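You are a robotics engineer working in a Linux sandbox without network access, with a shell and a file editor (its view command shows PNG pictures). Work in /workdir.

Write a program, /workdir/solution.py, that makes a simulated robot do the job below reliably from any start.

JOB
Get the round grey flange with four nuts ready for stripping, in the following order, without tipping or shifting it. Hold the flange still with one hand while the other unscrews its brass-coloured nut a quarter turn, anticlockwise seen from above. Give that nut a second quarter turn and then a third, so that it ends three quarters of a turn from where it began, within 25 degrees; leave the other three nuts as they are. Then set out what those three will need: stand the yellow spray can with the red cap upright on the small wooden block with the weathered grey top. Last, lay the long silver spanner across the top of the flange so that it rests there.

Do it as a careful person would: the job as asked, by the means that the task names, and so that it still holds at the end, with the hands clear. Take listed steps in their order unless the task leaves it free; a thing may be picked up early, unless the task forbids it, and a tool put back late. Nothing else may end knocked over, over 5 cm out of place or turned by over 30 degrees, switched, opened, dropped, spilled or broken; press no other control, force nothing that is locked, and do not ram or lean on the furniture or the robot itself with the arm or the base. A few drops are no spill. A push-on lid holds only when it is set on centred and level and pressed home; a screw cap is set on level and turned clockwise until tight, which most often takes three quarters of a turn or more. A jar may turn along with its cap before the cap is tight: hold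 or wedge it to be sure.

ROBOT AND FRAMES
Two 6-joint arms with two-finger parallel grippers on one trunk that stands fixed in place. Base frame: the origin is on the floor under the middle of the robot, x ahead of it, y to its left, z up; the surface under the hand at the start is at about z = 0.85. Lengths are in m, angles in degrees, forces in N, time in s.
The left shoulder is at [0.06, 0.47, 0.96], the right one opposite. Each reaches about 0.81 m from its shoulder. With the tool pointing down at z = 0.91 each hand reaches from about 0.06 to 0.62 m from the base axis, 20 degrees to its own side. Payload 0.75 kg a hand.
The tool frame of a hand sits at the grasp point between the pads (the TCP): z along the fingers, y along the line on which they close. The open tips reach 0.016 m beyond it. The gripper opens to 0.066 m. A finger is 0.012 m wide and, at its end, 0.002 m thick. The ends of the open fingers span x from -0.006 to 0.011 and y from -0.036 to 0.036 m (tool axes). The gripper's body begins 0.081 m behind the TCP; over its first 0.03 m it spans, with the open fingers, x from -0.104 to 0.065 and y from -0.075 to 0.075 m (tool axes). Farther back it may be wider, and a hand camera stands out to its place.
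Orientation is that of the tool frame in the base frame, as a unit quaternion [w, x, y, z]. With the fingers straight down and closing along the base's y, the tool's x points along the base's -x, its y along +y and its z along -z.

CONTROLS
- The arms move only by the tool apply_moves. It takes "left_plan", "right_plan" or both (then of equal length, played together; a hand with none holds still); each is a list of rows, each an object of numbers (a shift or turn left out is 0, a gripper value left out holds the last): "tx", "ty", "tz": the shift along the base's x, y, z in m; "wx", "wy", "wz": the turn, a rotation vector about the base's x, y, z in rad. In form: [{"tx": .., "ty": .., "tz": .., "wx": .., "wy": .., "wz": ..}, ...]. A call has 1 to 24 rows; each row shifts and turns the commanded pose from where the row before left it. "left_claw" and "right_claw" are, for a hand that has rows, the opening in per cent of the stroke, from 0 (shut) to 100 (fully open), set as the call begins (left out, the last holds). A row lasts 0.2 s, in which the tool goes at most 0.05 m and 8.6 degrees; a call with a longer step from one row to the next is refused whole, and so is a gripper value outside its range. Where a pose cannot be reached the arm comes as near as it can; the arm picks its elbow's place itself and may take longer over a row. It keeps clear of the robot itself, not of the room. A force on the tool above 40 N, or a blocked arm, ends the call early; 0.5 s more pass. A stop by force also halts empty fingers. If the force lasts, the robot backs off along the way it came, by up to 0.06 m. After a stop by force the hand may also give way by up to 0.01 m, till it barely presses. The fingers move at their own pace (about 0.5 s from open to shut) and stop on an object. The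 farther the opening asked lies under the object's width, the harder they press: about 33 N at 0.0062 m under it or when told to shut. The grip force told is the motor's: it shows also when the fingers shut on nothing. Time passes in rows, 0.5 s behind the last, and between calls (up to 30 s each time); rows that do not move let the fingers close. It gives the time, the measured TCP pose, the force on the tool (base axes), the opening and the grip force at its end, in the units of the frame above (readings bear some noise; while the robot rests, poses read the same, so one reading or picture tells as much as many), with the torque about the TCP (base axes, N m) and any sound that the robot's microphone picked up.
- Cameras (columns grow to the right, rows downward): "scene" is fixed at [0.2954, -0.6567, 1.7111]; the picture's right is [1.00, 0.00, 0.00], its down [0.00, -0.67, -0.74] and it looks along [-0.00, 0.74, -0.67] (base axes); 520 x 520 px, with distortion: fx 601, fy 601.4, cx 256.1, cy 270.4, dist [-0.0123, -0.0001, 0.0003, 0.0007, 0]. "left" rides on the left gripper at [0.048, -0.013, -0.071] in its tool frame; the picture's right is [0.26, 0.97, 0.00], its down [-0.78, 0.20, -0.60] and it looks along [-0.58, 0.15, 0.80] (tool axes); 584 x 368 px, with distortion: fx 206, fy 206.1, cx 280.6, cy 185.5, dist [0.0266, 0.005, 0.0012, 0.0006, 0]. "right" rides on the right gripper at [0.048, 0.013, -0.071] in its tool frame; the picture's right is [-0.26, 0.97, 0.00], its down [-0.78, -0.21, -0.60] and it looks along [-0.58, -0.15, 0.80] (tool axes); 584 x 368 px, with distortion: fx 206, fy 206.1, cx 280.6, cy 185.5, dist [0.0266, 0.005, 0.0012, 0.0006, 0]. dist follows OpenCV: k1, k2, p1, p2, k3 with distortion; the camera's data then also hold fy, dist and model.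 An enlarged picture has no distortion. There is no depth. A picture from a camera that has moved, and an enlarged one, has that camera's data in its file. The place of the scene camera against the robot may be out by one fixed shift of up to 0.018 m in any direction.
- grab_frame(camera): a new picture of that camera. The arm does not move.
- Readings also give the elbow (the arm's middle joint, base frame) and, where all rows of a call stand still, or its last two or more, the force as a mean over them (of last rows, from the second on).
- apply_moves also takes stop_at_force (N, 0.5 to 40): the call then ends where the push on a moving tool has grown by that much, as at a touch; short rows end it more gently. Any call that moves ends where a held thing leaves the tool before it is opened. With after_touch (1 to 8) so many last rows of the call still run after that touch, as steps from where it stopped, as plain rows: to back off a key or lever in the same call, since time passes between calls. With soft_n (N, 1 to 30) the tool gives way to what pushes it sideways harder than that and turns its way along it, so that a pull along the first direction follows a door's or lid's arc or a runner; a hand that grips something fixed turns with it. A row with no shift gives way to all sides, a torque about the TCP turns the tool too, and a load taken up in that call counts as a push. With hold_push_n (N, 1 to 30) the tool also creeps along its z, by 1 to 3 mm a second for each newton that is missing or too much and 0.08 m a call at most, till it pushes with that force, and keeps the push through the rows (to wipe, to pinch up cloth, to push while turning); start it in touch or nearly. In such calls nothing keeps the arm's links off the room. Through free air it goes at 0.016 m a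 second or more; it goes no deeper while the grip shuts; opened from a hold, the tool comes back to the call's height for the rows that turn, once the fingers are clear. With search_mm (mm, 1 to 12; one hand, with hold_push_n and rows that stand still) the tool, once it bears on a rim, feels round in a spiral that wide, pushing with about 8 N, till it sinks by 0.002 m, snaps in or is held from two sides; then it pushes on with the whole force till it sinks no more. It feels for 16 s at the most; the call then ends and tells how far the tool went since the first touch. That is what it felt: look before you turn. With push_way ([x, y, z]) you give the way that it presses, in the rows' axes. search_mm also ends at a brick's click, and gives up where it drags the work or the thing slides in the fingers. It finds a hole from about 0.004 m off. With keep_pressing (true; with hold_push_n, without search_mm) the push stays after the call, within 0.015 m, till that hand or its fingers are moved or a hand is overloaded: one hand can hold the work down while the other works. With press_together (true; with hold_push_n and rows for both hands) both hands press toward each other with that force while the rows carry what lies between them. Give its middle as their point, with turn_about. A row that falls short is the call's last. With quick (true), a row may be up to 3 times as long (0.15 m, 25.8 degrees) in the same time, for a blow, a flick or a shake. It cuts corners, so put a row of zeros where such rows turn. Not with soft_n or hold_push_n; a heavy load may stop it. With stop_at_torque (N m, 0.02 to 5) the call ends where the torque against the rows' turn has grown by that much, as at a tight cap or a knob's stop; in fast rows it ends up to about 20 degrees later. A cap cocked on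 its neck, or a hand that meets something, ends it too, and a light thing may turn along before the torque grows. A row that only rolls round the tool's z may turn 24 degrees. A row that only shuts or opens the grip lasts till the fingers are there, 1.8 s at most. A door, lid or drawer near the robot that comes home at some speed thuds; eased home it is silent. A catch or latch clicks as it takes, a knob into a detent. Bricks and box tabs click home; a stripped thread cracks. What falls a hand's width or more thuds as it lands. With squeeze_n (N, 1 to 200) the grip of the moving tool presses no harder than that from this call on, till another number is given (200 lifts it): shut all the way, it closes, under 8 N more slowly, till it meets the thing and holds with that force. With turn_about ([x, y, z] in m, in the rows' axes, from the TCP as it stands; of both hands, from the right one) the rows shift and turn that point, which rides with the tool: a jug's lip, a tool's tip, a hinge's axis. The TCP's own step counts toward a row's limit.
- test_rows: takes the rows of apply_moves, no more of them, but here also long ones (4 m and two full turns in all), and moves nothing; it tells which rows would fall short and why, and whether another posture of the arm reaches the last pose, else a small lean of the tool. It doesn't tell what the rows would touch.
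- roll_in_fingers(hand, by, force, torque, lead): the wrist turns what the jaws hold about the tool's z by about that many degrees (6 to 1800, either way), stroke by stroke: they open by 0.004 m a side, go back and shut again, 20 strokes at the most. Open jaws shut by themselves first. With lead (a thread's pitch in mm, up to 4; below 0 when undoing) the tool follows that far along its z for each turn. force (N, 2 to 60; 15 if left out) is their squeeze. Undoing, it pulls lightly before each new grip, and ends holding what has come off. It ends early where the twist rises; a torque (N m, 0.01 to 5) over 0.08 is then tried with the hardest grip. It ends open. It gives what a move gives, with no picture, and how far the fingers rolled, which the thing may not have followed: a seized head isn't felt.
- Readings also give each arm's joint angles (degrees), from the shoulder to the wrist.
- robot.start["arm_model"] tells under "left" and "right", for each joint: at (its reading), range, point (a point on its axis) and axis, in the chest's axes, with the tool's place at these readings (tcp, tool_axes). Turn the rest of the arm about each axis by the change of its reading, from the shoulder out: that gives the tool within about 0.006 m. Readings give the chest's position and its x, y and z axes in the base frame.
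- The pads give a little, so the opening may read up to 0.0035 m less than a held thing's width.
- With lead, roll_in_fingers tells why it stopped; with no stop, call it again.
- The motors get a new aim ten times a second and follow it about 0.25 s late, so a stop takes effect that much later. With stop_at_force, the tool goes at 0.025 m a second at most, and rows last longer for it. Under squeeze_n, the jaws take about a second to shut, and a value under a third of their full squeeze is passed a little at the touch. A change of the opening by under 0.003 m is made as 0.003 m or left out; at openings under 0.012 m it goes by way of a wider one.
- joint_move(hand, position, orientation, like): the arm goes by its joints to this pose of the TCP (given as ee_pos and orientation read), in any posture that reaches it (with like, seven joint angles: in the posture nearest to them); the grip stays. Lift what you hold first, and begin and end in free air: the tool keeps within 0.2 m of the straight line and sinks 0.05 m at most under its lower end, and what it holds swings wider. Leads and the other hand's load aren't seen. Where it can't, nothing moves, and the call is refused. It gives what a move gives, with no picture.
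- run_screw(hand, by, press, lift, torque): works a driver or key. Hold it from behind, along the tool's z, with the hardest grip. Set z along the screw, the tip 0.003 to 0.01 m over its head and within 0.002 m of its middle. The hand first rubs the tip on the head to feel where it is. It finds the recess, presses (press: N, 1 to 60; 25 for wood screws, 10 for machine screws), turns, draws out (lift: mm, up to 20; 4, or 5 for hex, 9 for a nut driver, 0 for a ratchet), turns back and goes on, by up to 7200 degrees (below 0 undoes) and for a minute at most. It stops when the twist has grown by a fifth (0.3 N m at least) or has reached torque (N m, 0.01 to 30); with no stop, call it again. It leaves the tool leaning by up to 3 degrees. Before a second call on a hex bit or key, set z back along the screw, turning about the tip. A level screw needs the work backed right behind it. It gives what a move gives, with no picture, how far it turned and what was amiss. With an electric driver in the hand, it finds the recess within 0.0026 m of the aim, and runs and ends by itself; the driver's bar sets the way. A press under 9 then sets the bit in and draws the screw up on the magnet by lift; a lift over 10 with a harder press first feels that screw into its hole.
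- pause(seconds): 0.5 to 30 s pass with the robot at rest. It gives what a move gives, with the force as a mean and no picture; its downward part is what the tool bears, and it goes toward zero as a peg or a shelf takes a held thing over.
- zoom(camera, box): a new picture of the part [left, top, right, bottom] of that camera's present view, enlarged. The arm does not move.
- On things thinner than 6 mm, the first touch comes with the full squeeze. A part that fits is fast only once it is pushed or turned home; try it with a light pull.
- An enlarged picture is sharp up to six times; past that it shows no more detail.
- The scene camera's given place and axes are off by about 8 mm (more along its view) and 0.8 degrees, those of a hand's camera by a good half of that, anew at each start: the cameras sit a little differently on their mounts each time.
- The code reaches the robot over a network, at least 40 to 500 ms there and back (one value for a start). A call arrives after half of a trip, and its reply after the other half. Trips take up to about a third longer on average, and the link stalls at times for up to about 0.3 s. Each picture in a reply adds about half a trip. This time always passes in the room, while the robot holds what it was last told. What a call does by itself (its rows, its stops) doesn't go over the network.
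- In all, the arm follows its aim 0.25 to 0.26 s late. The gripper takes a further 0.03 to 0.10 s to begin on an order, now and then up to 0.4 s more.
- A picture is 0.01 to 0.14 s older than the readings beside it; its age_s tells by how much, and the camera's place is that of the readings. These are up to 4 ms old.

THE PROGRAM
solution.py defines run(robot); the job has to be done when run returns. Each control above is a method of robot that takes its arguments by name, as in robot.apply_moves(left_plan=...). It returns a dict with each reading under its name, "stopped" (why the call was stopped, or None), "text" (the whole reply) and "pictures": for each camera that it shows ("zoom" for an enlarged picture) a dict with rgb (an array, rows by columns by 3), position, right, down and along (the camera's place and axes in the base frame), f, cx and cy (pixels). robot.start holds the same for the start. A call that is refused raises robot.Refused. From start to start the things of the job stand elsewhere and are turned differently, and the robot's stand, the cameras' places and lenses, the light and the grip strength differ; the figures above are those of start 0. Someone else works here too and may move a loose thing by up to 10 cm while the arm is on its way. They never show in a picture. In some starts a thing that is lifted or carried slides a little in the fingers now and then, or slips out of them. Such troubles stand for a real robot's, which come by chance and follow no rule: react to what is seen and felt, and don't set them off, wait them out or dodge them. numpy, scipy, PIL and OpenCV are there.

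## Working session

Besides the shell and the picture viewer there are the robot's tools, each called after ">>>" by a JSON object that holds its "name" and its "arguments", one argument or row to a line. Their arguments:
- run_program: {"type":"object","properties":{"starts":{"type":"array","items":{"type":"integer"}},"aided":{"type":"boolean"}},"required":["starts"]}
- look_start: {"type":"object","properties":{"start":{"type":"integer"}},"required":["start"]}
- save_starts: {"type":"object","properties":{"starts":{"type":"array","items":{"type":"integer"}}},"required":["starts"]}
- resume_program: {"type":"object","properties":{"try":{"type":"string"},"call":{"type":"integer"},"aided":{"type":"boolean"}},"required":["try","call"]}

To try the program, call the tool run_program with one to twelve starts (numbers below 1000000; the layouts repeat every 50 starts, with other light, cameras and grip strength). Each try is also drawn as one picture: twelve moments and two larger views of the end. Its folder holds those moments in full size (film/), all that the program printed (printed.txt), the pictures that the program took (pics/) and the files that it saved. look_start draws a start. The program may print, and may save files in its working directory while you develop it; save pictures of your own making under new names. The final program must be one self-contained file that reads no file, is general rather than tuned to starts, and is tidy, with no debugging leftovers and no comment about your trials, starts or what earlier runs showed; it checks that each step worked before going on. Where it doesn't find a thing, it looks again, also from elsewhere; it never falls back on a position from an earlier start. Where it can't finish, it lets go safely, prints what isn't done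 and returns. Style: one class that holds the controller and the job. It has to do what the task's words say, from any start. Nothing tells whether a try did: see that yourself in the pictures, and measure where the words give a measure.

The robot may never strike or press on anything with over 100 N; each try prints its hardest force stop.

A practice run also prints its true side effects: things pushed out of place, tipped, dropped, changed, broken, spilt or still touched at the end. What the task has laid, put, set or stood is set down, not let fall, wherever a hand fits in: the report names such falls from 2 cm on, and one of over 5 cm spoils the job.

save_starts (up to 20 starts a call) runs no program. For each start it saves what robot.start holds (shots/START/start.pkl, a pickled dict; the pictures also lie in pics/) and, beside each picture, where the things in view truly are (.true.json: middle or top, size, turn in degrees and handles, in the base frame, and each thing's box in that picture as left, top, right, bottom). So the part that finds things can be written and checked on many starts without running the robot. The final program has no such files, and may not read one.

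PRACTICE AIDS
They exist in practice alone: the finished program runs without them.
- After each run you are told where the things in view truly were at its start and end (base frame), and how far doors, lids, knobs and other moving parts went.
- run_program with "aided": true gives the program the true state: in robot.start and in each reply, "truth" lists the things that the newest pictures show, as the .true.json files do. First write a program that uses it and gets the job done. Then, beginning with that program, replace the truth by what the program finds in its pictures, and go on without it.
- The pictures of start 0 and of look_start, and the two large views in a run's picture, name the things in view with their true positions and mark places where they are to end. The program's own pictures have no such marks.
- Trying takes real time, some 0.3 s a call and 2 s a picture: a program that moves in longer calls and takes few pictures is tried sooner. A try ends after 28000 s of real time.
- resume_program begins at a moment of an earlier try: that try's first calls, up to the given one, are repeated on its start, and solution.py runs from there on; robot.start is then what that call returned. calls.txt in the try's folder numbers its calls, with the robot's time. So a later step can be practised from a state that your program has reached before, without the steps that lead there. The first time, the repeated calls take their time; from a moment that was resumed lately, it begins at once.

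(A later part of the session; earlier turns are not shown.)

```bash
cd /workdir; cat src/c_vision.py
```

```text
# -------------------------------------------------------------------- vision

# What the inside of an edge has against its outside, as weights on: lighter,
# darker, bluer, yellower, redder, greener. A clear edge scores 1 or more.
LIGHTER = np.array([9.0, 0, 0, 0, 0, 0])
DARKER = np.array([0, 5.0, 0, 0, 0, 0])
GREYER = np.array([0, 0, 11.0, 0, 0, 0])
YELLOWER = np.array([0, 0, 0, 5.0, 0, 0])
REDDER = np.array([0, 0, 0, 0, 5.0, 0])
GREENER = np.array([0, 0, 0, 0, 0, 5.0])


def project(view, points):
    """Pixels at which points show; those behind the camera land far outside."""
    d = np.asarray(points, float) - view["position"]
    depth = d @ view["along"]
    x, y = (np.clip(d @ view[a] / np.maximum(depth, 1e-4), -4, 4) for a in ("right", "down"))
    k1, k2, p1, p2, k3 = view.get("dist", np.zeros(5))
    r2 = x * x + y * y
    gain = 1 + r2 * (k1 + r2 * (k2 + r2 * k3))
    gain = np.maximum(gain, 0.7)
    u = x * gain + 2 * p1 * x * y + p2 * (r2 + 2 * x * x)
    v = y * gain + p1 * (r2 + 2 * y * y) + 2 * p2 * x * y
    pixels = np.stack([view["f"] * u + view["cx"], view.get("fy", view["f"]) * v + view["cy"]], -1)
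    return np.where(depth[..., None] > 1e-4, pixels, -1e4)


def sample(image, pixels):
    """Image values at a 2-D array of pixels; 0 outside the image."""
    pixels = pixels.astype(np.float32)
    return cv2.remap(image, pixels[..., 0], pixels[..., 1], cv2.INTER_LINEAR)


def colour_maps(rgb):
    """Lightness, blueness and redness of each pixel."""
    r, g, b = cv2.split(cv2.GaussianBlur(rgb.astype(np.float32), (0, 0), 0.7))
    return cv2.merge([(r + g + b) / 765, (b - r) / (b + r + 20), (r - g) / (r + g + 20)])


def make_view(picture, hulls=()):
    """A picture with its colour maps and a mask that is 0 where one of the hulls hides it."""
    view = dict(picture, maps=colour_maps(picture["rgb"]))
    clear = np.ones(picture["rgb"].shape[:2], np.float32)
    for hull in hulls:
        ahead = hull[(hull - view["position"]) @ view["along"] > 0.004]
        if len(ahead) > 2:
            pixels = project(dict(view, dist=np.zeros(5)), ahead)
            cv2.fillConvexPoly(clear, cv2.convexHull(pixels.astype(np.int32)), 0)
    margin = int(0.025 * view["f"]) | 1 if hulls else 1
    view["clear"] = cv2.erode(clear, np.ones((margin, margin)))
    return view


def ramp(value, low, high):
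    return np.clip((value - low) / (high - low), 0, 1)


def wood_colour(view):
    """Lightness, blueness and redness of the bench top in this view."""
    x, y = np.meshgrid(np.arange(0.25, 0.75, 0.01), np.arange(-0.7, 0.7, 0.01))
    pixels = project(view, np.dstack([x, y, np.full_like(x, BENCH_Z)]))
    seen = sample(view["maps"], pixels)[sample(view["clear"], pixels) > 0.99]
    light, blue, red = seen.T
    wood = seen[(light > 0.35) & (blue < -0.06) & (blue > -0.4) & (red < 0.2)]
    return np.median(wood, axis=0) if len(wood) > 30 else np.array([0.8, -0.18, 0.07])


def surface_classes(maps, wood):
    """How well each pixel matches the surfaces that matter, from 0 to 1."""
    light, blue, red = maps[..., 0] / wood[0], maps[..., 1] - wood[1], maps[..., 2] - wood[2]
    plain = ramp(blue, 0.45, 0.35) * ramp(np.abs(red + 0.05), 0.16, 0.10)
    return dict(
        wood=ramp(blue, 0.08, 0.03) * ramp(blue, -0.22, -0.14) * ramp(light, 0.35, 0.5) * ramp(red, 0.2, 0.12),
        flange=plain * ramp(blue, 0.11, 0.17) * ramp(light, 0.3, 0.42) * ramp(light, 0.98, 0.86),
        block=plain * ramp(blue, 0.01, 0.05) * ramp(blue, 0.20, 0.15) * ramp(light, 0.42, 0.55) * ramp(light, 1.04, 0.96),
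        beam=plain * ramp(blue + light - 1, 0.04, 0.12) * ramp(light, 0.98, 1.04),
        spanner=plain * ramp(blue, 0.04, 0.13) * ramp(light, 0.35, 0.5),
        red=ramp(red, 0.15, 0.25) * ramp(maps[..., 1], -0.15, -0.25) * ramp(light, 0.1, 0.2),
        yellow=ramp(blue, -0.18, -0.32) * ramp(red, 0.14, 0.07) * ramp(light, 0.15, 0.3))


def templates(name, u, v):
    """(surface, region, weight) triples that describe a flat-topped thing from above."""
    def box(length, width):
        return (np.abs(u) < length / 2) & (np.abs(v) < width / 2)

    r = np.hypot(u, v)
    if name == "flange":
        return [("flange", (r > BORE_R + 0.003) & (r < FLANGE_R - 0.003), 1.0),
                ("flange", (r > FLANGE_R + 0.01) & (r < FLANGE_R + 0.04), -0.8),
                ("flange", r < BORE_R - 0.005, -0.15)]
    if name == "spanner":
        beside = (np.abs(u) < 0.09) & (np.abs(np.abs(v) - 0.022) < 0.006)
        beyond = (np.abs(np.abs(u) - 0.165) < 0.02) & (np.abs(v) < 0.008)
        return [("spanner", box(0.24, 0.010), 1.0), ("spanner", beside & (v > 0), -0.6),
                ("spanner", beside & (v < 0), -0.6), ("spanner", beyond, -0.5)]
    length, width, _ = BLOCK if name == "block" else BEAM
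    return [(name, box(length - 0.006, width - 0.006), 1.0),
            (name, box(length + 0.05, width + 0.05) & ~box(length + 0.01, width + 0.01), -0.9)]


def search(view, name, near, reach):
    """The likeliest places of a thing within reach of a point on the bench: [(pose, score)]."""
    step = 0.003 if name == "spanner" else 0.004
    half = int(dict(flange=0.12, block=0.12, spanner=0.19, beam=0.25, can=0.02)[name] / step)
    span = int(reach / step) + half
    x, y = np.meshgrid(*[np.arange(-span, span + 1) * step] * 2)
    x, y = x + near[0], y + near[1]
    wood = wood_colour(view)

    def layer(height):
        pixels = project(view, np.dstack([x, y, np.full_like(x, BENCH_Z + height)]))
        clear = (sample(view["clear"], pixels) > 0.99).astype(np.float32)
        return surface_classes(sample(view["maps"], pixels), wood), clear

    def mean_over(values, clear, region, least):
        kernel = (region / region.sum()).astype(np.float32)
        total, seen = (cv2.filter2D(a.astype(np.float32), -1, kernel, borderType=cv2.BORDER_CONSTANT)
                       for a in (values * clear, clear))
        return total / np.maximum(seen, least)

    ku, kv = np.meshgrid(*[np.arange(-half, half + 1) * step] * 2)
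    if name == "can":
        disc = np.hypot(ku, kv) < 0.02
        bands = [("red", 0.225, 0.25), ("red", 0.205, 0.25), ("red", 0.30, -0.25), ("yellow", 0.205, -0.2),
                 ("yellow", 0.13, 0.25), ("yellow", 0.10, 0.15), ("yellow", 0.07, 0.1), ("yellow", -0.06, -0.1)]
        layers = [(layer(height), surface, weight) for surface, height, weight in bands]
        scores = [(0.0, sum(w * mean_over(classes[s], clear, disc, 0.6) for (classes, clear), s, w in layers))]
    else:
        classes, clear = layer(TOP[name])
        scores = []
        for yaw in np.arange(0.0, 180.0, dict(flange=180, block=9, spanner=3, beam=4)[name]):
            c, s = np.cos(np.radians(yaw)), np.sin(np.radians(yaw))
            scores.append((yaw, sum(w * mean_over(classes[surface], clear, region, 0.5 if w > 0 else 0.3)
                                    for surface, region, w in templates(name, c * ku + s * kv, c * kv - s * ku))))
    yaws, scores = zip(*scores)
    best, which = np.max(scores, axis=0), np.argmax(scores, axis=0)
    best[np.hypot(x - near[0], y - near[1]) > reach] = -1
    found = []
    while len(found) < 5 and best.max() > 0.15:
        at = np.unravel_index(best.argmax(), best.shape)
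        found.append((on_bench(x[at], y[at], yaws[which[at]]), float(best[at])))
        best[np.hypot(x - x[at], y - y[at]) < 0.04] = -1
    return found


def line(a, b, count, kind):
    """Edge points (position, direction, kind) from a to b, with the inside on their left."""
    a, b = np.asarray(a, float), np.asarray(b, float)
    along = (np.arange(count)[:, None] + 0.5) / count
    return np.c_[a + along * (b - a), np.tile(np.r_[(b - a) / np.linalg.norm(b - a), kind], (count, 1))]


def arc(radius, z, start, end, count, kind, centre=(0.0, 0.0)):
    a = np.radians(start + (end - start) * (np.arange(count) + 0.5) / count)
    way = np.sign(end - start)
    return np.c_[centre[0] + radius * np.cos(a), centre[1] + radius * np.sin(a), np.full(count, z),
                 -way * np.sin(a), way * np.cos(a), np.zeros(count), np.tile(kind, (count, 1))]


def polygon(corners, z, spacing, kind):
    pairs = zip(corners, corners[1:] + corners[:1])
    return np.vstack([line([*a, z], [*b, z], max(2, round(level_distance(a, b) / spacing)), kind) for a, b in pairs])


def facing(eye, radius):
    """Headings between which a round upright thing's wall faces the eye."""
    half = np.degrees(np.arccos(min(1.0, radius / max(np.hypot(eye[0], eye[1]), 1e-6))))
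    return heading(eye) - half, heading(eye) + half


def flanks(eye, radius, low, high, count, kind):
    left, right = (radius * bearing(a) for a in facing(eye, radius))
    return np.vstack([line(right + low * UP, right + high * UP, count, kind),
                      line(left + high * UP, left + low * UP, count, kind)])


def flange_outline(eye):
    start, end = facing(eye, FLANGE_R)
    count = int((end - start) / 5)
    parts = [arc(FLANGE_R, FLANGE_H, end, start + 360, 72 - count, GREYER),
             arc(BORE_R, FLANGE_H, 360, 0, 40, LIGHTER + GREYER)]
    if count > 8:
        parts += [arc(FLANGE_R, FLANGE_H, start + 10, end - 10, count, LIGHTER),
                  arc(FLANGE_R, 0.0, start + 10, end - 10, count // 2, (GREYER + DARKER) / 2),
                  flanks(eye, FLANGE_R, 0.003, FLANGE_H - 0.003, 3, GREYER)]
    return np.vstack(parts)


def nut_outline(eye):
    """The brass nut's top face, with a corner on the x axis, and the end of its stud."""
    corners = [tuple(NUT_FLATS / np.sqrt(3) * bearing(60 * k)[:2]) for k in range(6)]
    edges = polygon(corners, BRASS_TOP, 0.0012, YELLOWER + LIGHTER)
    start, end = facing(eye, STUD_R)
    return np.vstack([edges, arc(STUD_R, BRASS_TOP, start, end, 10, DARKER)])


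def can_outline(eye):
    """The can's flanks, its foot, the edges of its two red bands and its cap."""
    start, end = facing(eye, CAN_R)
    front = start + 15, end - 15
    parts = [flanks(eye, CAN_R, 0.055, 0.160, 14, YELLOWER), flanks(eye, CAP_R, 0.192, 0.222, 10, REDDER)]
    parts += [arc(radius, z, *front, 10, kind) for radius, z, kind in [
        (CAN_R, 0.0, YELLOWER), (CAN_R, 0.0248, REDDER), (CAN_R, 0.0498, GREENER),
        (CAN_R, 0.1682, REDDER), (CAN_R, 0.1806, GREENER), (CAP_R, 0.1868, REDDER)]]
    if eye[2] > CAN_H:
        parts.append(arc(0.0244, CAN_H, end + 35, start + 325, 14, REDDER))
    return np.vstack(parts)


def slab_outline(size, kind):
    x, y = size[0] / 2, size[1] / 2
    return polygon([(x, y), (-x, y), (-x, -y), (x, -y)], size[2], size[1] / 14, kind)


def spanner_outline(eye):
    """The spanner with its ring at -x and its open jaw at +x."""
    w, z = SPANNER_W / 2, SPANNER_H
    jaw = [(0.100, -w), (0.111, -0.0193), (0.128, -0.0175), (0.134, -0.0098), (0.116, -0.0098), (0.111, 0.0)]
    jaw += [(x, -y) for x, y in reversed(jaw[:-1])]
    return np.vstack([line([-0.10, -w, z], [0.098, -w, z], 36, GREYER), line([0.098, w, z], [-0.10, w, z], 36, GREYER),
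                      arc(0.016, z, 35, 325, 18, GREYER, (-0.118, 0)), arc(0.010, z, 360, 0, 12, GREYER, (-0.118, 0))]
                     + [line([*a, z], [*b, z], 3, GREYER) for a, b in zip(jaw, jaw[1:])])


def fingers_outline(gap):
    """The ends of both fingers as the hand's own camera sees them, in the tool frame."""
    corners = np.array([(0.0136, 0.0132, -0.025), (0.0085, 0.0027, 0), (0.0085, -0.0003, 0),
                        (-0.0009, -0.0003, 0), (-0.0099, 0.0022, -0.025)]) + [0, gap / 2, TIP_Z]
    edges = [(corners[0], corners[1]), (corners[2], corners[3]), (corners[3], corners[4])]
    edges += [(b * [1, -1, 1], a * [1, -1, 1]) for a, b in edges]
    return np.vstack([line(a, b, 12, DARKER) for a, b in edges])


OUTLINES = dict(flange=flange_outline, can=can_outline, spanner=spanner_outline,
                block=lambda eye: slab_outline(BLOCK, 1.3 * GREYER),
                beam=lambda eye: slab_outline(BEAM, (LIGHTER + GREYER) * 0.7))


LEAST_MATCH = dict(flange=0.5, can=0.45, spanner=0.5, block=0.5, beam=0.4)


def nudged(pose, change):
    """A pose shifted by change[:3] and turned about its own origin by the rotation vector change[3:]."""
    return pose[0] + change[:3], Rotation.from_rotvec(change[3:]).as_matrix() @ pose[1]


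def find_edges(view, pixels, normals, kinds, window):
    """For each point, the offset along its normal to the likeliest edge, and that edge's strength."""
    blur = max(1.0, window / 4)
    steps = np.arange(-int(2.5 * window + 3 * blur), int(2.5 * window + 3 * blur) + 1)
    spots = pixels[:, None] + steps[None, :, None] * normals[:, None]
    sideways = blur * normals[:, None, ::-1] * [1, -1]
    profile = sum(sample(view["maps"], spots + k * sideways) for k in (-1, 0, 1)) / 3
    fall = -gaussian_filter1d(profile, blur, axis=1, order=1, mode="nearest") * 2.5 * np.hypot(blur, 1.2)
    response = (np.maximum(np.stack([fall, -fall], -1), 0).reshape(*fall.shape[:2], 6) * kinds[:, None]).sum(-1)
    response *= gaussian_filter1d(sample(view["clear"], spots), blur, axis=1) > 0.98
    before, middle, after = response[:, :-2], response[:, 1:-1], response[:, 2:]
    peak = (middle > before) & (middle >= after) & (before > 0) & (after > 0)
    score = peak * np.tanh(middle) * np.exp(-0.5 * (steps[1:-1] / window) ** 2)
    row, best = np.arange(len(pixels)), score.argmax(axis=1)
    a, b, c = before[row, best], middle[row, best], after[row, best]
    offset = steps[1:-1][best] + 0.5 * (c - a) / np.maximum(2 * b - a - c, 1e-6)
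    found = score[row, best] > 0.01
    return np.where(found, offset, 0.0), found * ramp(b, 0.15, 0.7)


def fit(view, outline, guess, spread, window):
    """Draw an outline onto the picture's edges.

    spread holds how far the guess may be off (x, y, z in m, then turns about them in
    degrees) and window how far its edges may be from the true ones (m). Returns the
    pose, the share of the visible outline that lies on edges, and the share visible.
    """
    prior = np.r_[spread[:3], np.radians(spread[3:])] ** -2.0
    pose = guess
    middle = place(guess, outline(local(guess, view["position"]))[:, :3]).mean(axis=0)
    scale = view["f"] / np.linalg.norm(middle - view["position"])
    finest = max(1.2, 0.0006 * scale)
    for width in np.r_[np.geomspace(max(window * scale, finest), finest, 9), finest, finest]:
        edges = outline(local(pose, view["position"]))
        pixels = project(view, place(pose, edges[:, :3]))
        along = project(view, place(pose, edges[:, :3] + 1e-4 * edges[:, 3:6])) - pixels
        normals = along[:, ::-1] * [-1, 1] / (np.linalg.norm(along, axis=1, keepdims=True) + 1e-12)
        visible = sample(view["clear"], pixels[None])[0] > 0.99
        offset, strength = find_edges(view, pixels, normals, edges[:, 6:], width)
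        slopes = np.stack([((project(view, place(nudged(pose, 1e-5 * axis), edges[:, :3])) - pixels)
                            * normals).sum(axis=1) / 1e-5 for axis in np.eye(6)], axis=1) * visible[:, None]
        strayed = np.r_[pose[0] - guess[0], rotvec(pose[1] @ guess[1].T)]
        change = np.zeros(6)
        for _ in range(4):
            weight = strength / (1 + ((offset - slopes @ change) / (0.6 * width)) ** 2) ** 2 / width ** 2
            change = np.linalg.solve(slopes.T @ (weight[:, None] * slopes) + np.diag(prior),
                                     slopes.T @ (weight * offset) - prior * strayed)
        pose = nudged(pose, change)
    on_edge = strength * (np.abs(offset - slopes @ change) < 1.3 * finest) * visible
    return pose, float(on_edge.sum() / max(visible.sum(), 1)), float(visible.mean())


def face_brass(view, flange):
    """The flange's pose turned so that its x axis points at the brass nut, and how clear that is.

    Anticlockwise from the brass nut come the bright, the black and the rusty one.
    """
    yaws = np.arange(0, 360, 2)
    ring = [0.0075 * bearing(a) + z * UP for a in range(0, 360, 30) for z in (FLANGE_H + 0.008, FLANGE_H + 0.013)]
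    pixels = project(view, place(flange, [BOLT_R * bearing(yaw) + np.array(ring) for yaw in yaws]))
    maps, clear = sample(view["maps"], pixels), sample(view["clear"], pixels) > 0.99
    face = project(view, place(flange, [[r * bearing(yaw) + FLANGE_H * UP for yaw in yaws] for r in (0.036, 0.070)]))
    grey = np.median(sample(view["maps"], face)[sample(view["clear"], face) >= sample(view["clear"], face).max()], axis=0)
    light, blue, red = maps[..., 0] / grey[0], maps[..., 1] - grey[1], maps[..., 2] - grey[2]
    looks = [2 * ramp(blue, -0.15, -0.45) * ramp(red / np.minimum(blue, -0.01), -0.42, -0.3),
             ramp(light, 1.05, 1.5) * ramp(blue, -0.2, -0.12),
             ramp(light, 0.85, 0.5) * ramp(blue, -0.2, -0.12),
             1.5 * ramp(red, 0.08, 0.22) * ramp(red / np.minimum(blue, -0.01), -0.35, -0.47)]
    score = sum(np.roll((look * clear).mean(axis=1), -45 * k) for k, look in enumerate(looks))
    score = gaussian_filter1d(score, 1.5, mode="wrap")
    best = score.argmax()
    rival = score[np.abs(wrap(yaws - yaws[best])) > 30].max()
    return (flange[0], flange[1] @ turn(UP, yaws[best])), float(score[best] - rival)


def fit_nut(view, flange):
    """The brass nut's pose, with a corner on its x axis, and how well that fits."""
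    guesses = [compose(flange, ([BOLT_R, 0, 0], turn(UP, yaw))) for yaw in range(0, 60, 15)]
    fits = [fit(view, nut_outline, guess, [0.002, 0.002, 0.0005, 0.01, 0.01, 10], 0.002) for guess in guesses]
    pose, support, visible = max(fits, key=lambda result: result[1])
    return pose, support * min(1.0, visible / 0.5)


def locate(view, name, near, reach, slant):
    """A thing's pose within reach of a point, or None; the view's level may be off by slant degrees."""
    free = 0.004 * slant
    spread = [0.02, 0.02, free, slant, slant, 0.01 if name in ("flange", "can") else 8]
    best, most = None, LEAST_MATCH[name]
    for pose, score in search(view, name, near, reach):
        for yaw in (0, 180) if name == "spanner" else (0,):
            fitted, support, visible = fit(view, OUTLINES[name], (pose[0], pose[1] @ turn(UP, yaw)), spread, 0.008)
            match = (support * min(1.0, visible / 0.4) + score) / 2
            if match > most:
                best, most = fitted, match
    return best
```

```bash
cd /workdir; cat src/d_body.py src/e_plan.py
```

```text
# ------------------------------------------------- the robot's body in the room

def finger_corners(side, gap):
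    """Corners of one finger's hull in the tool frame: four at the tip, the middle and the root."""
    y = gap / 2 + np.array([0, 0.003, 0.003, 0, 0.003, 0.022, 0.021, 0.003, 0.004, 0.022, 0.022, 0.004])
    x = [0.0085, 0.0085, -0.0015, -0.0015, 0.030, 0.030, -0.029, -0.029, 0.02, 0.02, -0.02, -0.02]
    z = [TIP_Z] * 4 + [-0.045, -0.045, -0.052, -0.052] + [-0.076] * 4
    return np.c_[x, side * y, z]


def finger_points(gap):
    hulls = [finger_corners(side, gap) for side in (1, -1)]
    return np.vstack([c[:4] + t * (c[4:8] - c[:4]) for c in hulls for t in np.linspace(0, 1, 6)] + [c[8:] for c in hulls])


# Rail, housing, hand camera, camera block and wrist: low and high corners in the tool frame.
BODY_BOXES = np.array([[(-0.020, -0.075, -0.100), (0.020, 0.075, -0.076)],
                       [(-0.036, -0.040, -0.135), (0.036, 0.040, -0.076)],
                       [(0.036, -0.028, -0.096), (0.068, 0.028, -0.068)],
                       [(-0.123, -0.025, -0.136), (-0.036, 0.025, -0.091)],
                       [(-0.034, -0.034, -0.230), (0.034, 0.034, -0.135)]])


def box_surface(low, high, spacing=0.02):
    axes = [np.linspace(a, b, int((b - a) / spacing) + 2) for a, b in zip(low, high)]
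    grid = np.stack(np.meshgrid(*axes), -1).reshape(-1, 3)
    return grid[(np.isclose(grid, low) | np.isclose(grid, high)).any(axis=1)]


BODY_POINTS = np.vstack([box_surface(*box) for box in BODY_BOXES])


def box_distance(points, low, high):
    beyond = np.maximum(low - points, points - high)
    return np.linalg.norm(np.maximum(beyond, 0), axis=-1) + np.minimum(beyond.max(axis=-1), 0)


def post_distance(points, radius, height):
    radial, above = np.hypot(points[..., 0], points[..., 1]) - radius, points[..., 2] - height
    return np.hypot(np.maximum(radial, 0), np.maximum(above, 0)) + np.minimum(np.maximum(radial, above), 0)


def hand_distance(points, gap):
    """Distance to a hand from points given in its tool frame."""
    tips, roots = np.array([0.014, gap / 2 + 0.010, TIP_Z]), np.array([0.030, gap / 2 + 0.022, -0.010])
    fingers = [((*-tips[:2], -0.010), tips), ((*-roots[:2], -0.076), roots)]
    return np.min([box_distance(points, *box) for box in [*fingers, *BODY_BOXES]], axis=0)


def thing_distance(name, pose, points):
    """Distance from points in the room to one thing, or to the flange's nuts."""
    p = local(pose, points)
    if name == "nuts":
        return np.min([post_distance(p - BOLT_R * bearing(a), 0.012, STUD_TOP) for a in (0, 90, 180, 270)], axis=0)
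    if name in ("flange", "can"):
        return post_distance(p, FLANGE_R if name == "flange" else CAN_R, TOP[name])
    sizes = dict(block=[BLOCK], beam=[BEAM, (BEAM[0] - 0.04, 0.015, NAIL_TOP)], spanner=[(SPANNER_L, 0.04, SPANNER_H)])
    return np.min([box_distance(p, (-x / 2, -y / 2, -1), (x / 2, y / 2, z)) for x, y, z in sizes[name]], axis=0)


def room_clearance(layout, points, but=()):
    """The least distance from points to the things of a layout."""
    return min([thing_distance(name, pose, points).min() for name, pose in layout.items() if name not in but] + [1.0])


def reach_slack(hand, pose):
    """How much farther out the wrist could go at this height."""
    wrist = pose[0] - WRIST_TO_TCP * pose[1][:, 2] - SHOULDER[hand]
    lowest_elbow = UPPER_ARM * np.cos(MAX_DROOP)
    if wrist[2] > (UPPER_ARM + FOREARM) * np.cos(MAX_DROOP):
        farthest = np.sqrt(max((UPPER_ARM + FOREARM) ** 2 - wrist[2] ** 2, 0))
    else:
        farthest = UPPER_ARM * np.sin(MAX_DROOP) + np.sqrt(max(FOREARM ** 2 - (wrist[2] - lowest_elbow) ** 2, 0))
    return farthest - np.hypot(wrist[0], wrist[1])


def within_reach(hand, pose, slack=0.02):
    """The pose, drawn toward the shoulder if it lies too far out."""
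    return shifted(pose, min(reach_slack(hand, pose) - slack, 0) * bearing(heading(pose[0] - SHOULDER[hand])))


def elbow_and_wrist(hand, pose):
    wrist = pose[0] - WRIST_TO_TCP * pose[1][:, 2] - SHOULDER[hand]
    span = np.linalg.norm(wrist)
    bend = np.arccos(np.clip((UPPER_ARM ** 2 + span ** 2 - FOREARM ** 2) / (2 * UPPER_ARM * span), -1, 1))
    droop = np.arccos(wrist[2] / span) - bend
    elbow = UPPER_ARM * (np.sin(droop) * bearing(heading(wrist)) + np.cos(droop) * UP)
    return SHOULDER[hand] + elbow, SHOULDER[hand] + wrist


def arm_coordinates(hand, pose):
    """A pose as heading, distance and height from the shoulder, swing from upright, and roll."""
    azimuth = heading(pose[0] - SHOULDER[hand])
    axes = turn(UP, -azimuth) @ pose[1]
    swing = swing_between(-UP, axes[:, 2])
    roll = heading(-Rotation.from_rotvec(-swing).apply(axes[:, 0]))
    return np.array([azimuth, level_distance(pose[0], SHOULDER[hand]), pose[0][2], swing[0], swing[1], roll])


def arm_pose(hand, coordinates):
    azimuth, distance, height, *swing, roll = coordinates
    position = SHOULDER[hand] * [1, 1, 0] + distance * bearing(azimuth) + height * UP
    return position, turn(UP, azimuth) @ Rotation.from_rotvec([*swing, 0]).as_matrix() @ tool_axes(roll, 90)


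def arm_clearance(layout, hand, pose, but=()):
    """The least distance from the forearm and elbow to the things of a layout."""
    elbow, wrist = elbow_and_wrist(hand, pose)
    forearm = np.linspace(elbow, wrist, 12)
    return min(room_clearance(layout, forearm, but) - 0.035, room_clearance(layout, elbow[None], but) - 0.055)


def hand_clearance(layout, hand, pose, gap, but=()):
    """The least distance from a hand and its arm to the things of a layout."""
    points = place(pose, np.vstack([finger_points(gap), BODY_POINTS]))
    return min(room_clearance(layout, points, but), arm_clearance(layout, hand, pose, but))


def lack(clearance, wanted):
    """A cost that is 0 from the wanted clearance on and 1 where none is left."""
    return np.maximum(1 - np.asarray(clearance) / wanted, 0) ** 2


def route(layout, hand, start, goal, gap):
    """Poses from start to goal: up, round the shoulder and down, as low as the things allow."""
    a, b = arm_coordinates(hand, start), arm_coordinates(hand, goal)
    wanted = min([0.035] + [hand_clearance(layout, hand, pose, gap) - 0.002 for pose in (start, goal)])
    for cruise in np.arange(min(a[2], b[2]), 1.32, 0.03):
        over = [np.r_[end[:2], max(end[2], cruise), end[3:]] for end in (a, b)]
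        across = [within_reach(hand, arm_pose(hand, c)) for c in np.linspace(*over, 13)]
        if min(hand_clearance(layout, hand, pose, gap) for pose in across) >= wanted:
            break
    return across + [goal]


# ------------------------------------------------------- planning the two hands

NUT_GAP, STROKE_ROOM = 0.031, 66.0


def nut_pose(flange, yaw, lean):
    """The left hand round the brass nut, leaning by a level rotation vector (degrees)."""
    axes = Rotation.from_rotvec([*lean, 0], degrees=True).as_matrix() @ tool_axes(yaw, 90)
    return place(flange, [BOLT_R, 0, FLANGE_H + 0.011]) - axes @ [0.0015, 0, TIP_Z - 0.005], axes


def press_pose(spot, yaw, pitch, roll):
    """The shut right hand with the lowest corner of its fingertips on a spot."""
    axes = tool_axes(yaw, pitch, roll)
    tips = np.vstack([finger_corners(side, 0.0)[:4] for side in (1, -1)]) @ axes.T
    weights = np.exp((tips[:, 2].min() - tips[:, 2]) / 0.001)
    return spot - weights @ tips / weights.sum(), axes


def plan_hold(layout):
    """How both hands fit onto the flange, clear of each other and of the other things.

    Returns the plan's cost, the right hand's pose in the flange's frame, and the left
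    hand's lean and the yaw from which it has room to turn.
    """
    flange = layout["flange"]
    shut, ajar = finger_points(0.0), finger_points(NUT_GAP)
    toward = {hand: heading(flange[0] - SHOULDER[hand]) for hand in HANDS}

    def pressing(angle, radius, slant, pitch, roll):
        spot = flange[0] - radius * bearing(toward["right"] + angle) + FLANGE_H * UP
        return press_pose(spot, toward["right"] + slant, pitch, roll)

    def cost(choice):
        angle, radius, slant, pitch, roll, yaw, *lean = choice
        right = pressing(*choice[:5])
        left = [nut_pose(flange, toward["left"] + yaw + turned, lean) for turned in np.linspace(0, STROKE_ROOM, 4)]
        fingers, body = place(right, shut), place(right, BODY_POINTS)
        points = np.vstack([fingers, body])
        apart = hand_distance(np.vstack([local(pose, points) for pose in left]), NUT_GAP).min()
        left_points = np.vstack([place(pose, ajar) for pose in left] + [place(pose, BODY_POINTS) for pose in left[::3]])
        return (3 * lack(apart, 0.035)
                + 2 * lack(reach_slack("right", right), 0.012) + 0.1 * lack(reach_slack("right", right), 0.03)
                + 2 * lack(reach_slack("left", left[0]), 0.015)
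                + 3 * lack(min(body[:, 2].min() - BENCH_Z, thing_distance("flange", flange, body).min()), 0.02)
                + 2 * lack(thing_distance("nuts", flange, points).min(), 0.012)
                + 8 * lack(thing_distance("flange", flange, fingers).min() + 0.01, 0.01)
                + 0.3 * lack(FLANGE_R - radius, 0.012)
                + 3 * lack(hand_clearance(layout, "right", right, 0.0, but=["flange"]), 0.025)
                + 3 * lack(room_clearance(layout, left_points, but=["flange"]), 0.015)
                + 0.08 * (roll / 90) ** 2 + 0.08 * (slant / 45) ** 2 + 0.05 * ((45 - pitch) / 25) ** 2
                + 0.3 * (np.hypot(*lean) / 20) ** 2 + 0.3 * (np.hypot(*lean) / 20) ** 6)

    bounds = [(-130, 130), (0.040, 0.071), (-50, 50), (14, 65), (-100, 100), (-150, 150 - STROKE_ROOM), (-24, 24), (-24, 24)]
    best = differential_evolution(cost, bounds, popsize=10, maxiter=70, tol=0, mutation=(0.4, 0.9),
                                  recombination=0.8, strategy="randtobest1bin", polish=False, seed=0)
    return best.fun, relative(flange, pressing(*best.x[:5])), best.x[6:], toward["left"] + best.x[5]
```

```bash
cd /workdir; cat src/f_job.py; cat dev/hooks.py dev/mk.py
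```

```text
# ------------------------------------------------------ the controller and job

class FlangeJob:
    """Drives the robot through the job. A step that cannot be done raises RuntimeError."""

    def __init__(self, robot):
        self.robot, self.state = robot, robot.start
        self.aim = {hand: self.reading(hand) for hand in HANDS}
        self.goal = dict(self.aim)
        self.gap = {hand: FULL_GAP for hand in HANDS}
        self.skew = {hand: np.eye(3) for hand in HANDS}
        self.rise = {hand: 0.0 for hand in HANDS}
        self.camera_error = {camera: np.zeros(3) for camera in (*HANDS, "scene")}
        self.layout = {}

    # Readings and their corrections

    def reading(self, hand):
        axes = Rotation.from_quat(np.roll(self.state[hand + "_orientation"], -1)).as_matrix()
        return np.array(self.state[hand + "_ee_pos"]), axes

    def skew_at(self, hand, position):
        """The turn from the hand's read axes to its true ones; it goes round with the arm."""
        frame = turn(UP, heading(position - SHOULDER[hand]))
        return frame @ self.skew[hand] @ frame.T

    def corrected(self, hand, pose):
        return pose[0] + self.rise[hand] * UP, self.skew_at(hand, pose[0]) @ pose[1]

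    def as_read(self, hand, pose):
        return pose[0] - self.rise[hand] * UP, self.skew_at(hand, pose[0]).T @ pose[1]

    def pose(self, hand):
        return self.corrected(hand, self.reading(hand))

    def opening(self, hand):
        return self.state[hand + "_finger_gap"]

    def force(self, hand):
        return np.array(self.state[hand + "_force"])

    # Moving

    def send(self, hand, aims, **options):
        """Run through commanded poses, one a row. Returns why the robot stopped, or None."""
        for first in range(0, len(aims), 24):
            rows = []
            for position, axes in aims[first:first + 24]:
                step = np.r_[position - self.aim[hand][0], rotvec(axes @ self.aim[hand][1].T)]
                rows.append(dict(zip(("tx", "ty", "tz", "wx", "wy", "wz"), step.tolist())))
                self.aim[hand] = position, axes
            self.state = self.robot.apply_moves(**{hand + "_plan": rows}, **options)
            if self.state["stopped"]:
                self.aim[hand] = self.goal[hand] = self.reading(hand)
                return self.state["stopped"]
        return None

    def follow(self, hand, poses, step=0.03, rest=1, **options):
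        """Move through poses in rows of at most this length, shorter near full stretch."""
        aims, last = [], self.aim[hand]
        bias = self.aim[hand][0] - self.goal[hand][0]
        for pose in poses:
            self.goal[hand] = self.as_read(hand, pose)
            target = shifted(self.goal[hand], bias)
            shift, spin = target[0] - last[0], rotvec(target[1] @ last[1].T)
            length = min(step, max(0.008, 0.4 * reach_slack(hand, target)))
            count = int(np.ceil(max(np.linalg.norm(shift) / length, np.degrees(np.linalg.norm(spin)) / 6.5) - 0.01))
            aims += [nudged(last, np.r_[shift, spin] * k / count) for k in range(1, count + 1)]
            last = target
        return self.send(hand, (aims + [last] * rest) or [last], **options)

    def move(self, hand, pose, step=0.02, **options):
        return self.follow(hand, [pose], step, **options)

    def travel(self, hand, pose):
        """Go to a pose over the things that are in the way."""
        for step in (0.035, 0.012):
            self.goal[hand] = self.aim[hand]
            if not self.follow(hand, route(self.layout, hand, self.pose(hand), pose, self.gap[hand]), step):
                return
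        raise RuntimeError(f"the {hand} arm was stopped on its way")

    def settle(self, hand, pose, tolerance=0.001, tries=4):
        """Go to a pose nearby and take up what the soft joints leave. Returns the distance left."""
        self.move(hand, pose)
        for _ in range(tries):
            error = pose[0] - self.pose(hand)[0]
            if np.linalg.norm(error) < tolerance:
                break
            self.send(hand, [shifted(self.aim[hand], np.clip(0.8 * error, -0.01, 0.01))])
        return float(np.linalg.norm(pose[0] - self.pose(hand)[0]))

    def grip(self, hand, gap, **options):
        self.gap[hand] = gap
        self.send(hand, [self.aim[hand]], **{hand + "_claw": 100 * gap / FULL_GAP}, **options)

    # Looking

    def view(self, camera, box=None):
        """A new picture, whole or enlarged, with the camera's place corrected."""
        if box is None:
            picture = self.robot.grab_frame(camera=camera)["pictures"][camera]
        else:
            picture = self.robot.zoom(camera=camera, box=box)["pictures"]["zoom"]
        return self.view_of(camera, picture)

    def view_of(self, camera, picture):
        if camera == "scene":
            return make_view(dict(picture, position=picture["position"] + self.camera_error[camera]))
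        (tcp, axes), pose = self.reading(camera), self.pose(camera)
        skew = self.skew_at(camera, tcp)
        position = pose[0] + skew @ (picture["position"] - tcp + axes @ self.camera_error[camera])
        picture = dict(picture, position=position, **{a: skew @ picture[a] for a in ("right", "down", "along")})
        return make_view(picture, [place(pose, finger_corners(side, self.opening(camera))) for side in (1, -1)])

    def close_up(self, camera, view, point, radius):
        """An enlarged picture round a point of a whole view, or None if the point is out of it."""
        height, width = view["rgb"].shape[:2]
        u, v = project(view, point)
        if not (0 < u < width and 0 < v < height):
            return None
        half = min(radius * view["f"] / ((point - view["position"]) @ view["along"]), height / 2)
        u, v = np.clip(u, half, width - half), np.clip(v, half, height - half)
        return self.view(camera, [int(u - half), int(v - half), int(u + half), int(v + half)])

    def calibrate(self, hand, view):
        """Find the camera's true place on the hand from where the open fingers show."""
        pose, gap = self.pose(hand), self.opening(hand)
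        bare = dict(view, clear=np.ones_like(view["clear"]))
        fits = [fit(bare, lambda eye: fingers_outline(gap), shifted(pose, pose[1] @ [x, y, 0]), [0.006] * 3 + [0.02] * 3, 0.005)
                for x, y in product((-0.004, 0.004), repeat=2)]
        seen, support, _ = max(fits, key=lambda result: result[1])
        if support > 0.7:
            self.camera_error[hand] = self.camera_error[hand] - local(pose, seen[0])
        return support > 0.7

    def level(self, hand, seen):
        """Correct the hand's tilt and height so that a thing it saw stands on the bench."""
        tcp = self.pose(hand)[0]
        fix = Rotation.from_rotvec(swing_between(seen[1][:, 2], UP)).as_matrix()
        frame = turn(UP, heading(tcp - SHOULDER[hand]))
        origin = tcp + fix @ (seen[0] - tcp)
        self.skew[hand] = frame.T @ fix @ frame @ self.skew[hand]
        self.rise[hand] += BENCH_Z - origin[2]
        return on_bench(origin[0], origin[1], heading(fix @ seen[1][:, 0]))

    def sight_flange(self, hand):
        """Look at the flange from a hand, near where it was last seen."""
        view = self.view(hand)
        seen = locate(view, "flange", self.layout["flange"][0], 0.13, 4)
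        if seen is None:
            return None
        seen, clearness = face_brass(view, seen)
        if clearness < 0.4:
            return None
        self.layout["flange"] = self.level(hand, seen)
        return self.layout["flange"]

    def survey(self):
        """Find the things in the scene camera's picture."""
        picture = self.robot.grab_frame(camera="scene")["pictures"]["scene"]
        view = self.view_of("scene", picture)
        flange = locate(view, "flange", (0.45, 0.1), 0.45, 0.8)
        near = self.close_up("scene", view, place(flange, [0, 0, 0.02]), 0.11)
        flange = face_brass(near, fit(near, flange_outline, flange, [0.03, 0.03, 0.03, 0.8, 0.8, 0.01], 0.003)[0])[0]
        self.camera_error["scene"][2] += BENCH_Z - flange[0][2]
        self.layout["flange"] = on_bench(*flange[0][:2], yaw_of(flange))
        view = self.view_of("scene", picture)
        for name in ("can", "block", "spanner", "beam"):
            seen = locate(view, name, (0.45, 0.0), 0.62, 0.8)
            if seen is not None:
                self.layout[name] = on_bench(*seen[0][:2], yaw_of(seen))


# ---- development hooks
import builtins as _b, pickle as _pk, time as _time
np.set_printoptions(precision=4, suppress=True, linewidth=200)
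_LOG = open('log.txt', 'w')
def log(*a): _b.print(*a, file=_LOG, flush=True)
class Proxy:
    def __init__(s, robot): s._r = robot; s.start = robot.start; s.Refused = robot.Refused; s.n = 0; s.job = None; s.truth = {}; s.note(robot.start)
    def note(s, r):
        for t in r.get('truth') or []: s.truth[t['name']] = t
    def __getattr__(s, name):
        def call(**kw):
            r = getattr(s._r, name)(**kw); s.n += 1; s.note(r)
            if 'left_ee_pos' in r and s.job:
                hands = [h for h in HANDS if h + '_plan' in kw] or HANDS
                for h in hands:
                    p = np.array(r[h + '_ee_pos']); R = Rotation.from_quat(np.roll(r[h + '_orientation'], -1)).as_matrix(); a = s.job.aim[h]; g = s.job.goal[h]
                    o = 'left' if h == 'right' else 'right'
                    log(f"#{s.n} t{r['t']:.1f} {h[0].upper()} n{len(kw.get(h + '_plan', []))}", {k: (round(v, 1) if isinstance(v, float) else v) for k, v in kw.items() if not k.endswith('_plan')} or '', p, 'p-aim', ((p - a[0]) * 1000).round(1), 'p-goal', ((p - g[0]) * 1000).round(1), 'rot', np.degrees(rotvec(R @ g[1].T)).round(1),
                        'F', r[h + '_force'], 'M', r[h + '_moment'], 'gap', round(r[h + '_finger_gap'] * 1000, 1), r[h + '_gripper_force'], 'oFz', r[o + '_force'][2], 'oz', r[o + '_ee_pos'][2], r['stopped'] or '')
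                extra = [l for l in r['text'].split('\n') if l.strip() and not l.startswith(('left_', 'right_', 't:', 'chest')) and 'joints allow' not in l]
                if extra: log('   ', ' | '.join(extra)[:400])
            elif name == 'test_rows': log('test', r['text'][:300])
            return r
        return call
_view_of = FlangeJob.view_of
def view_of(self, camera, picture):
    v = _view_of(self, camera, picture); n = self.robot.n
    _pk.dump(dict({k: x for k, x in v.items() if k not in ('maps', 'clear')}, clear=v['clear'].astype(np.uint8), layout=dict(self.layout), tool=self.pose(camera) if camera != 'scene' else None, gap=self.opening(camera) if camera != 'scene' else None), open(f'v{n:03d}_{camera}.pkl', 'wb'))
    return v
FlangeJob.view_of = view_of
def fmt(x):
    if isinstance(x, tuple) and len(x) == 2 and np.shape(x[1]) == (3, 3): return f'({x[0]} yaw {yaw_of(x):.1f} tilt {tilt_of(x):.1f})'
    if isinstance(x, dict): return '{..}' if 'rgb' in x else '{' + ', '.join(f'{k}: {fmt(v)}' for k, v in x.items()) + '}'
    if isinstance(x, (tuple, list)): return '(' + ', '.join(fmt(y) for y in x[:6]) + ')'
    if isinstance(x, (float, np.floating)): return f'{x:.4g}'
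    return str(x)
def trace(owner, name):
    f = owner[name] if isinstance(owner, dict) else getattr(owner, name)
    def g(*a, **k):
        r = f(*a, **k)
        log('  >', name, fmt([x for x in a if isinstance(x, (str, int, float))]), '->', fmt(r)); return r
    owner.__setitem__(name, g) if isinstance(owner, dict) else setattr(owner, name, g)
for _n in ('locate', 'face_brass', 'fit_nut', 'plan_hold'): trace(globals(), _n)
for _n in dir(FlangeJob):
    if _n.startswith(('sight', 'calibrate', 'settle', 'check')): trace(FlangeJob, _n)
def dev_job(robot):
    p = Proxy(robot); job = FlangeJob(p); p.job = job; return job
import sys,glob
src=''.join(open(f).read() for f in sorted(glob.glob('/workdir/src/*.py')))
if sys.argv[1]!='final': src+=open('/workdir/dev/hooks.py').read()+open('/workdir/dev/'+sys.argv[1]).read()
compile(src,'solution.py','exec'); open('/workdir/solution.py','w').write(src)
```

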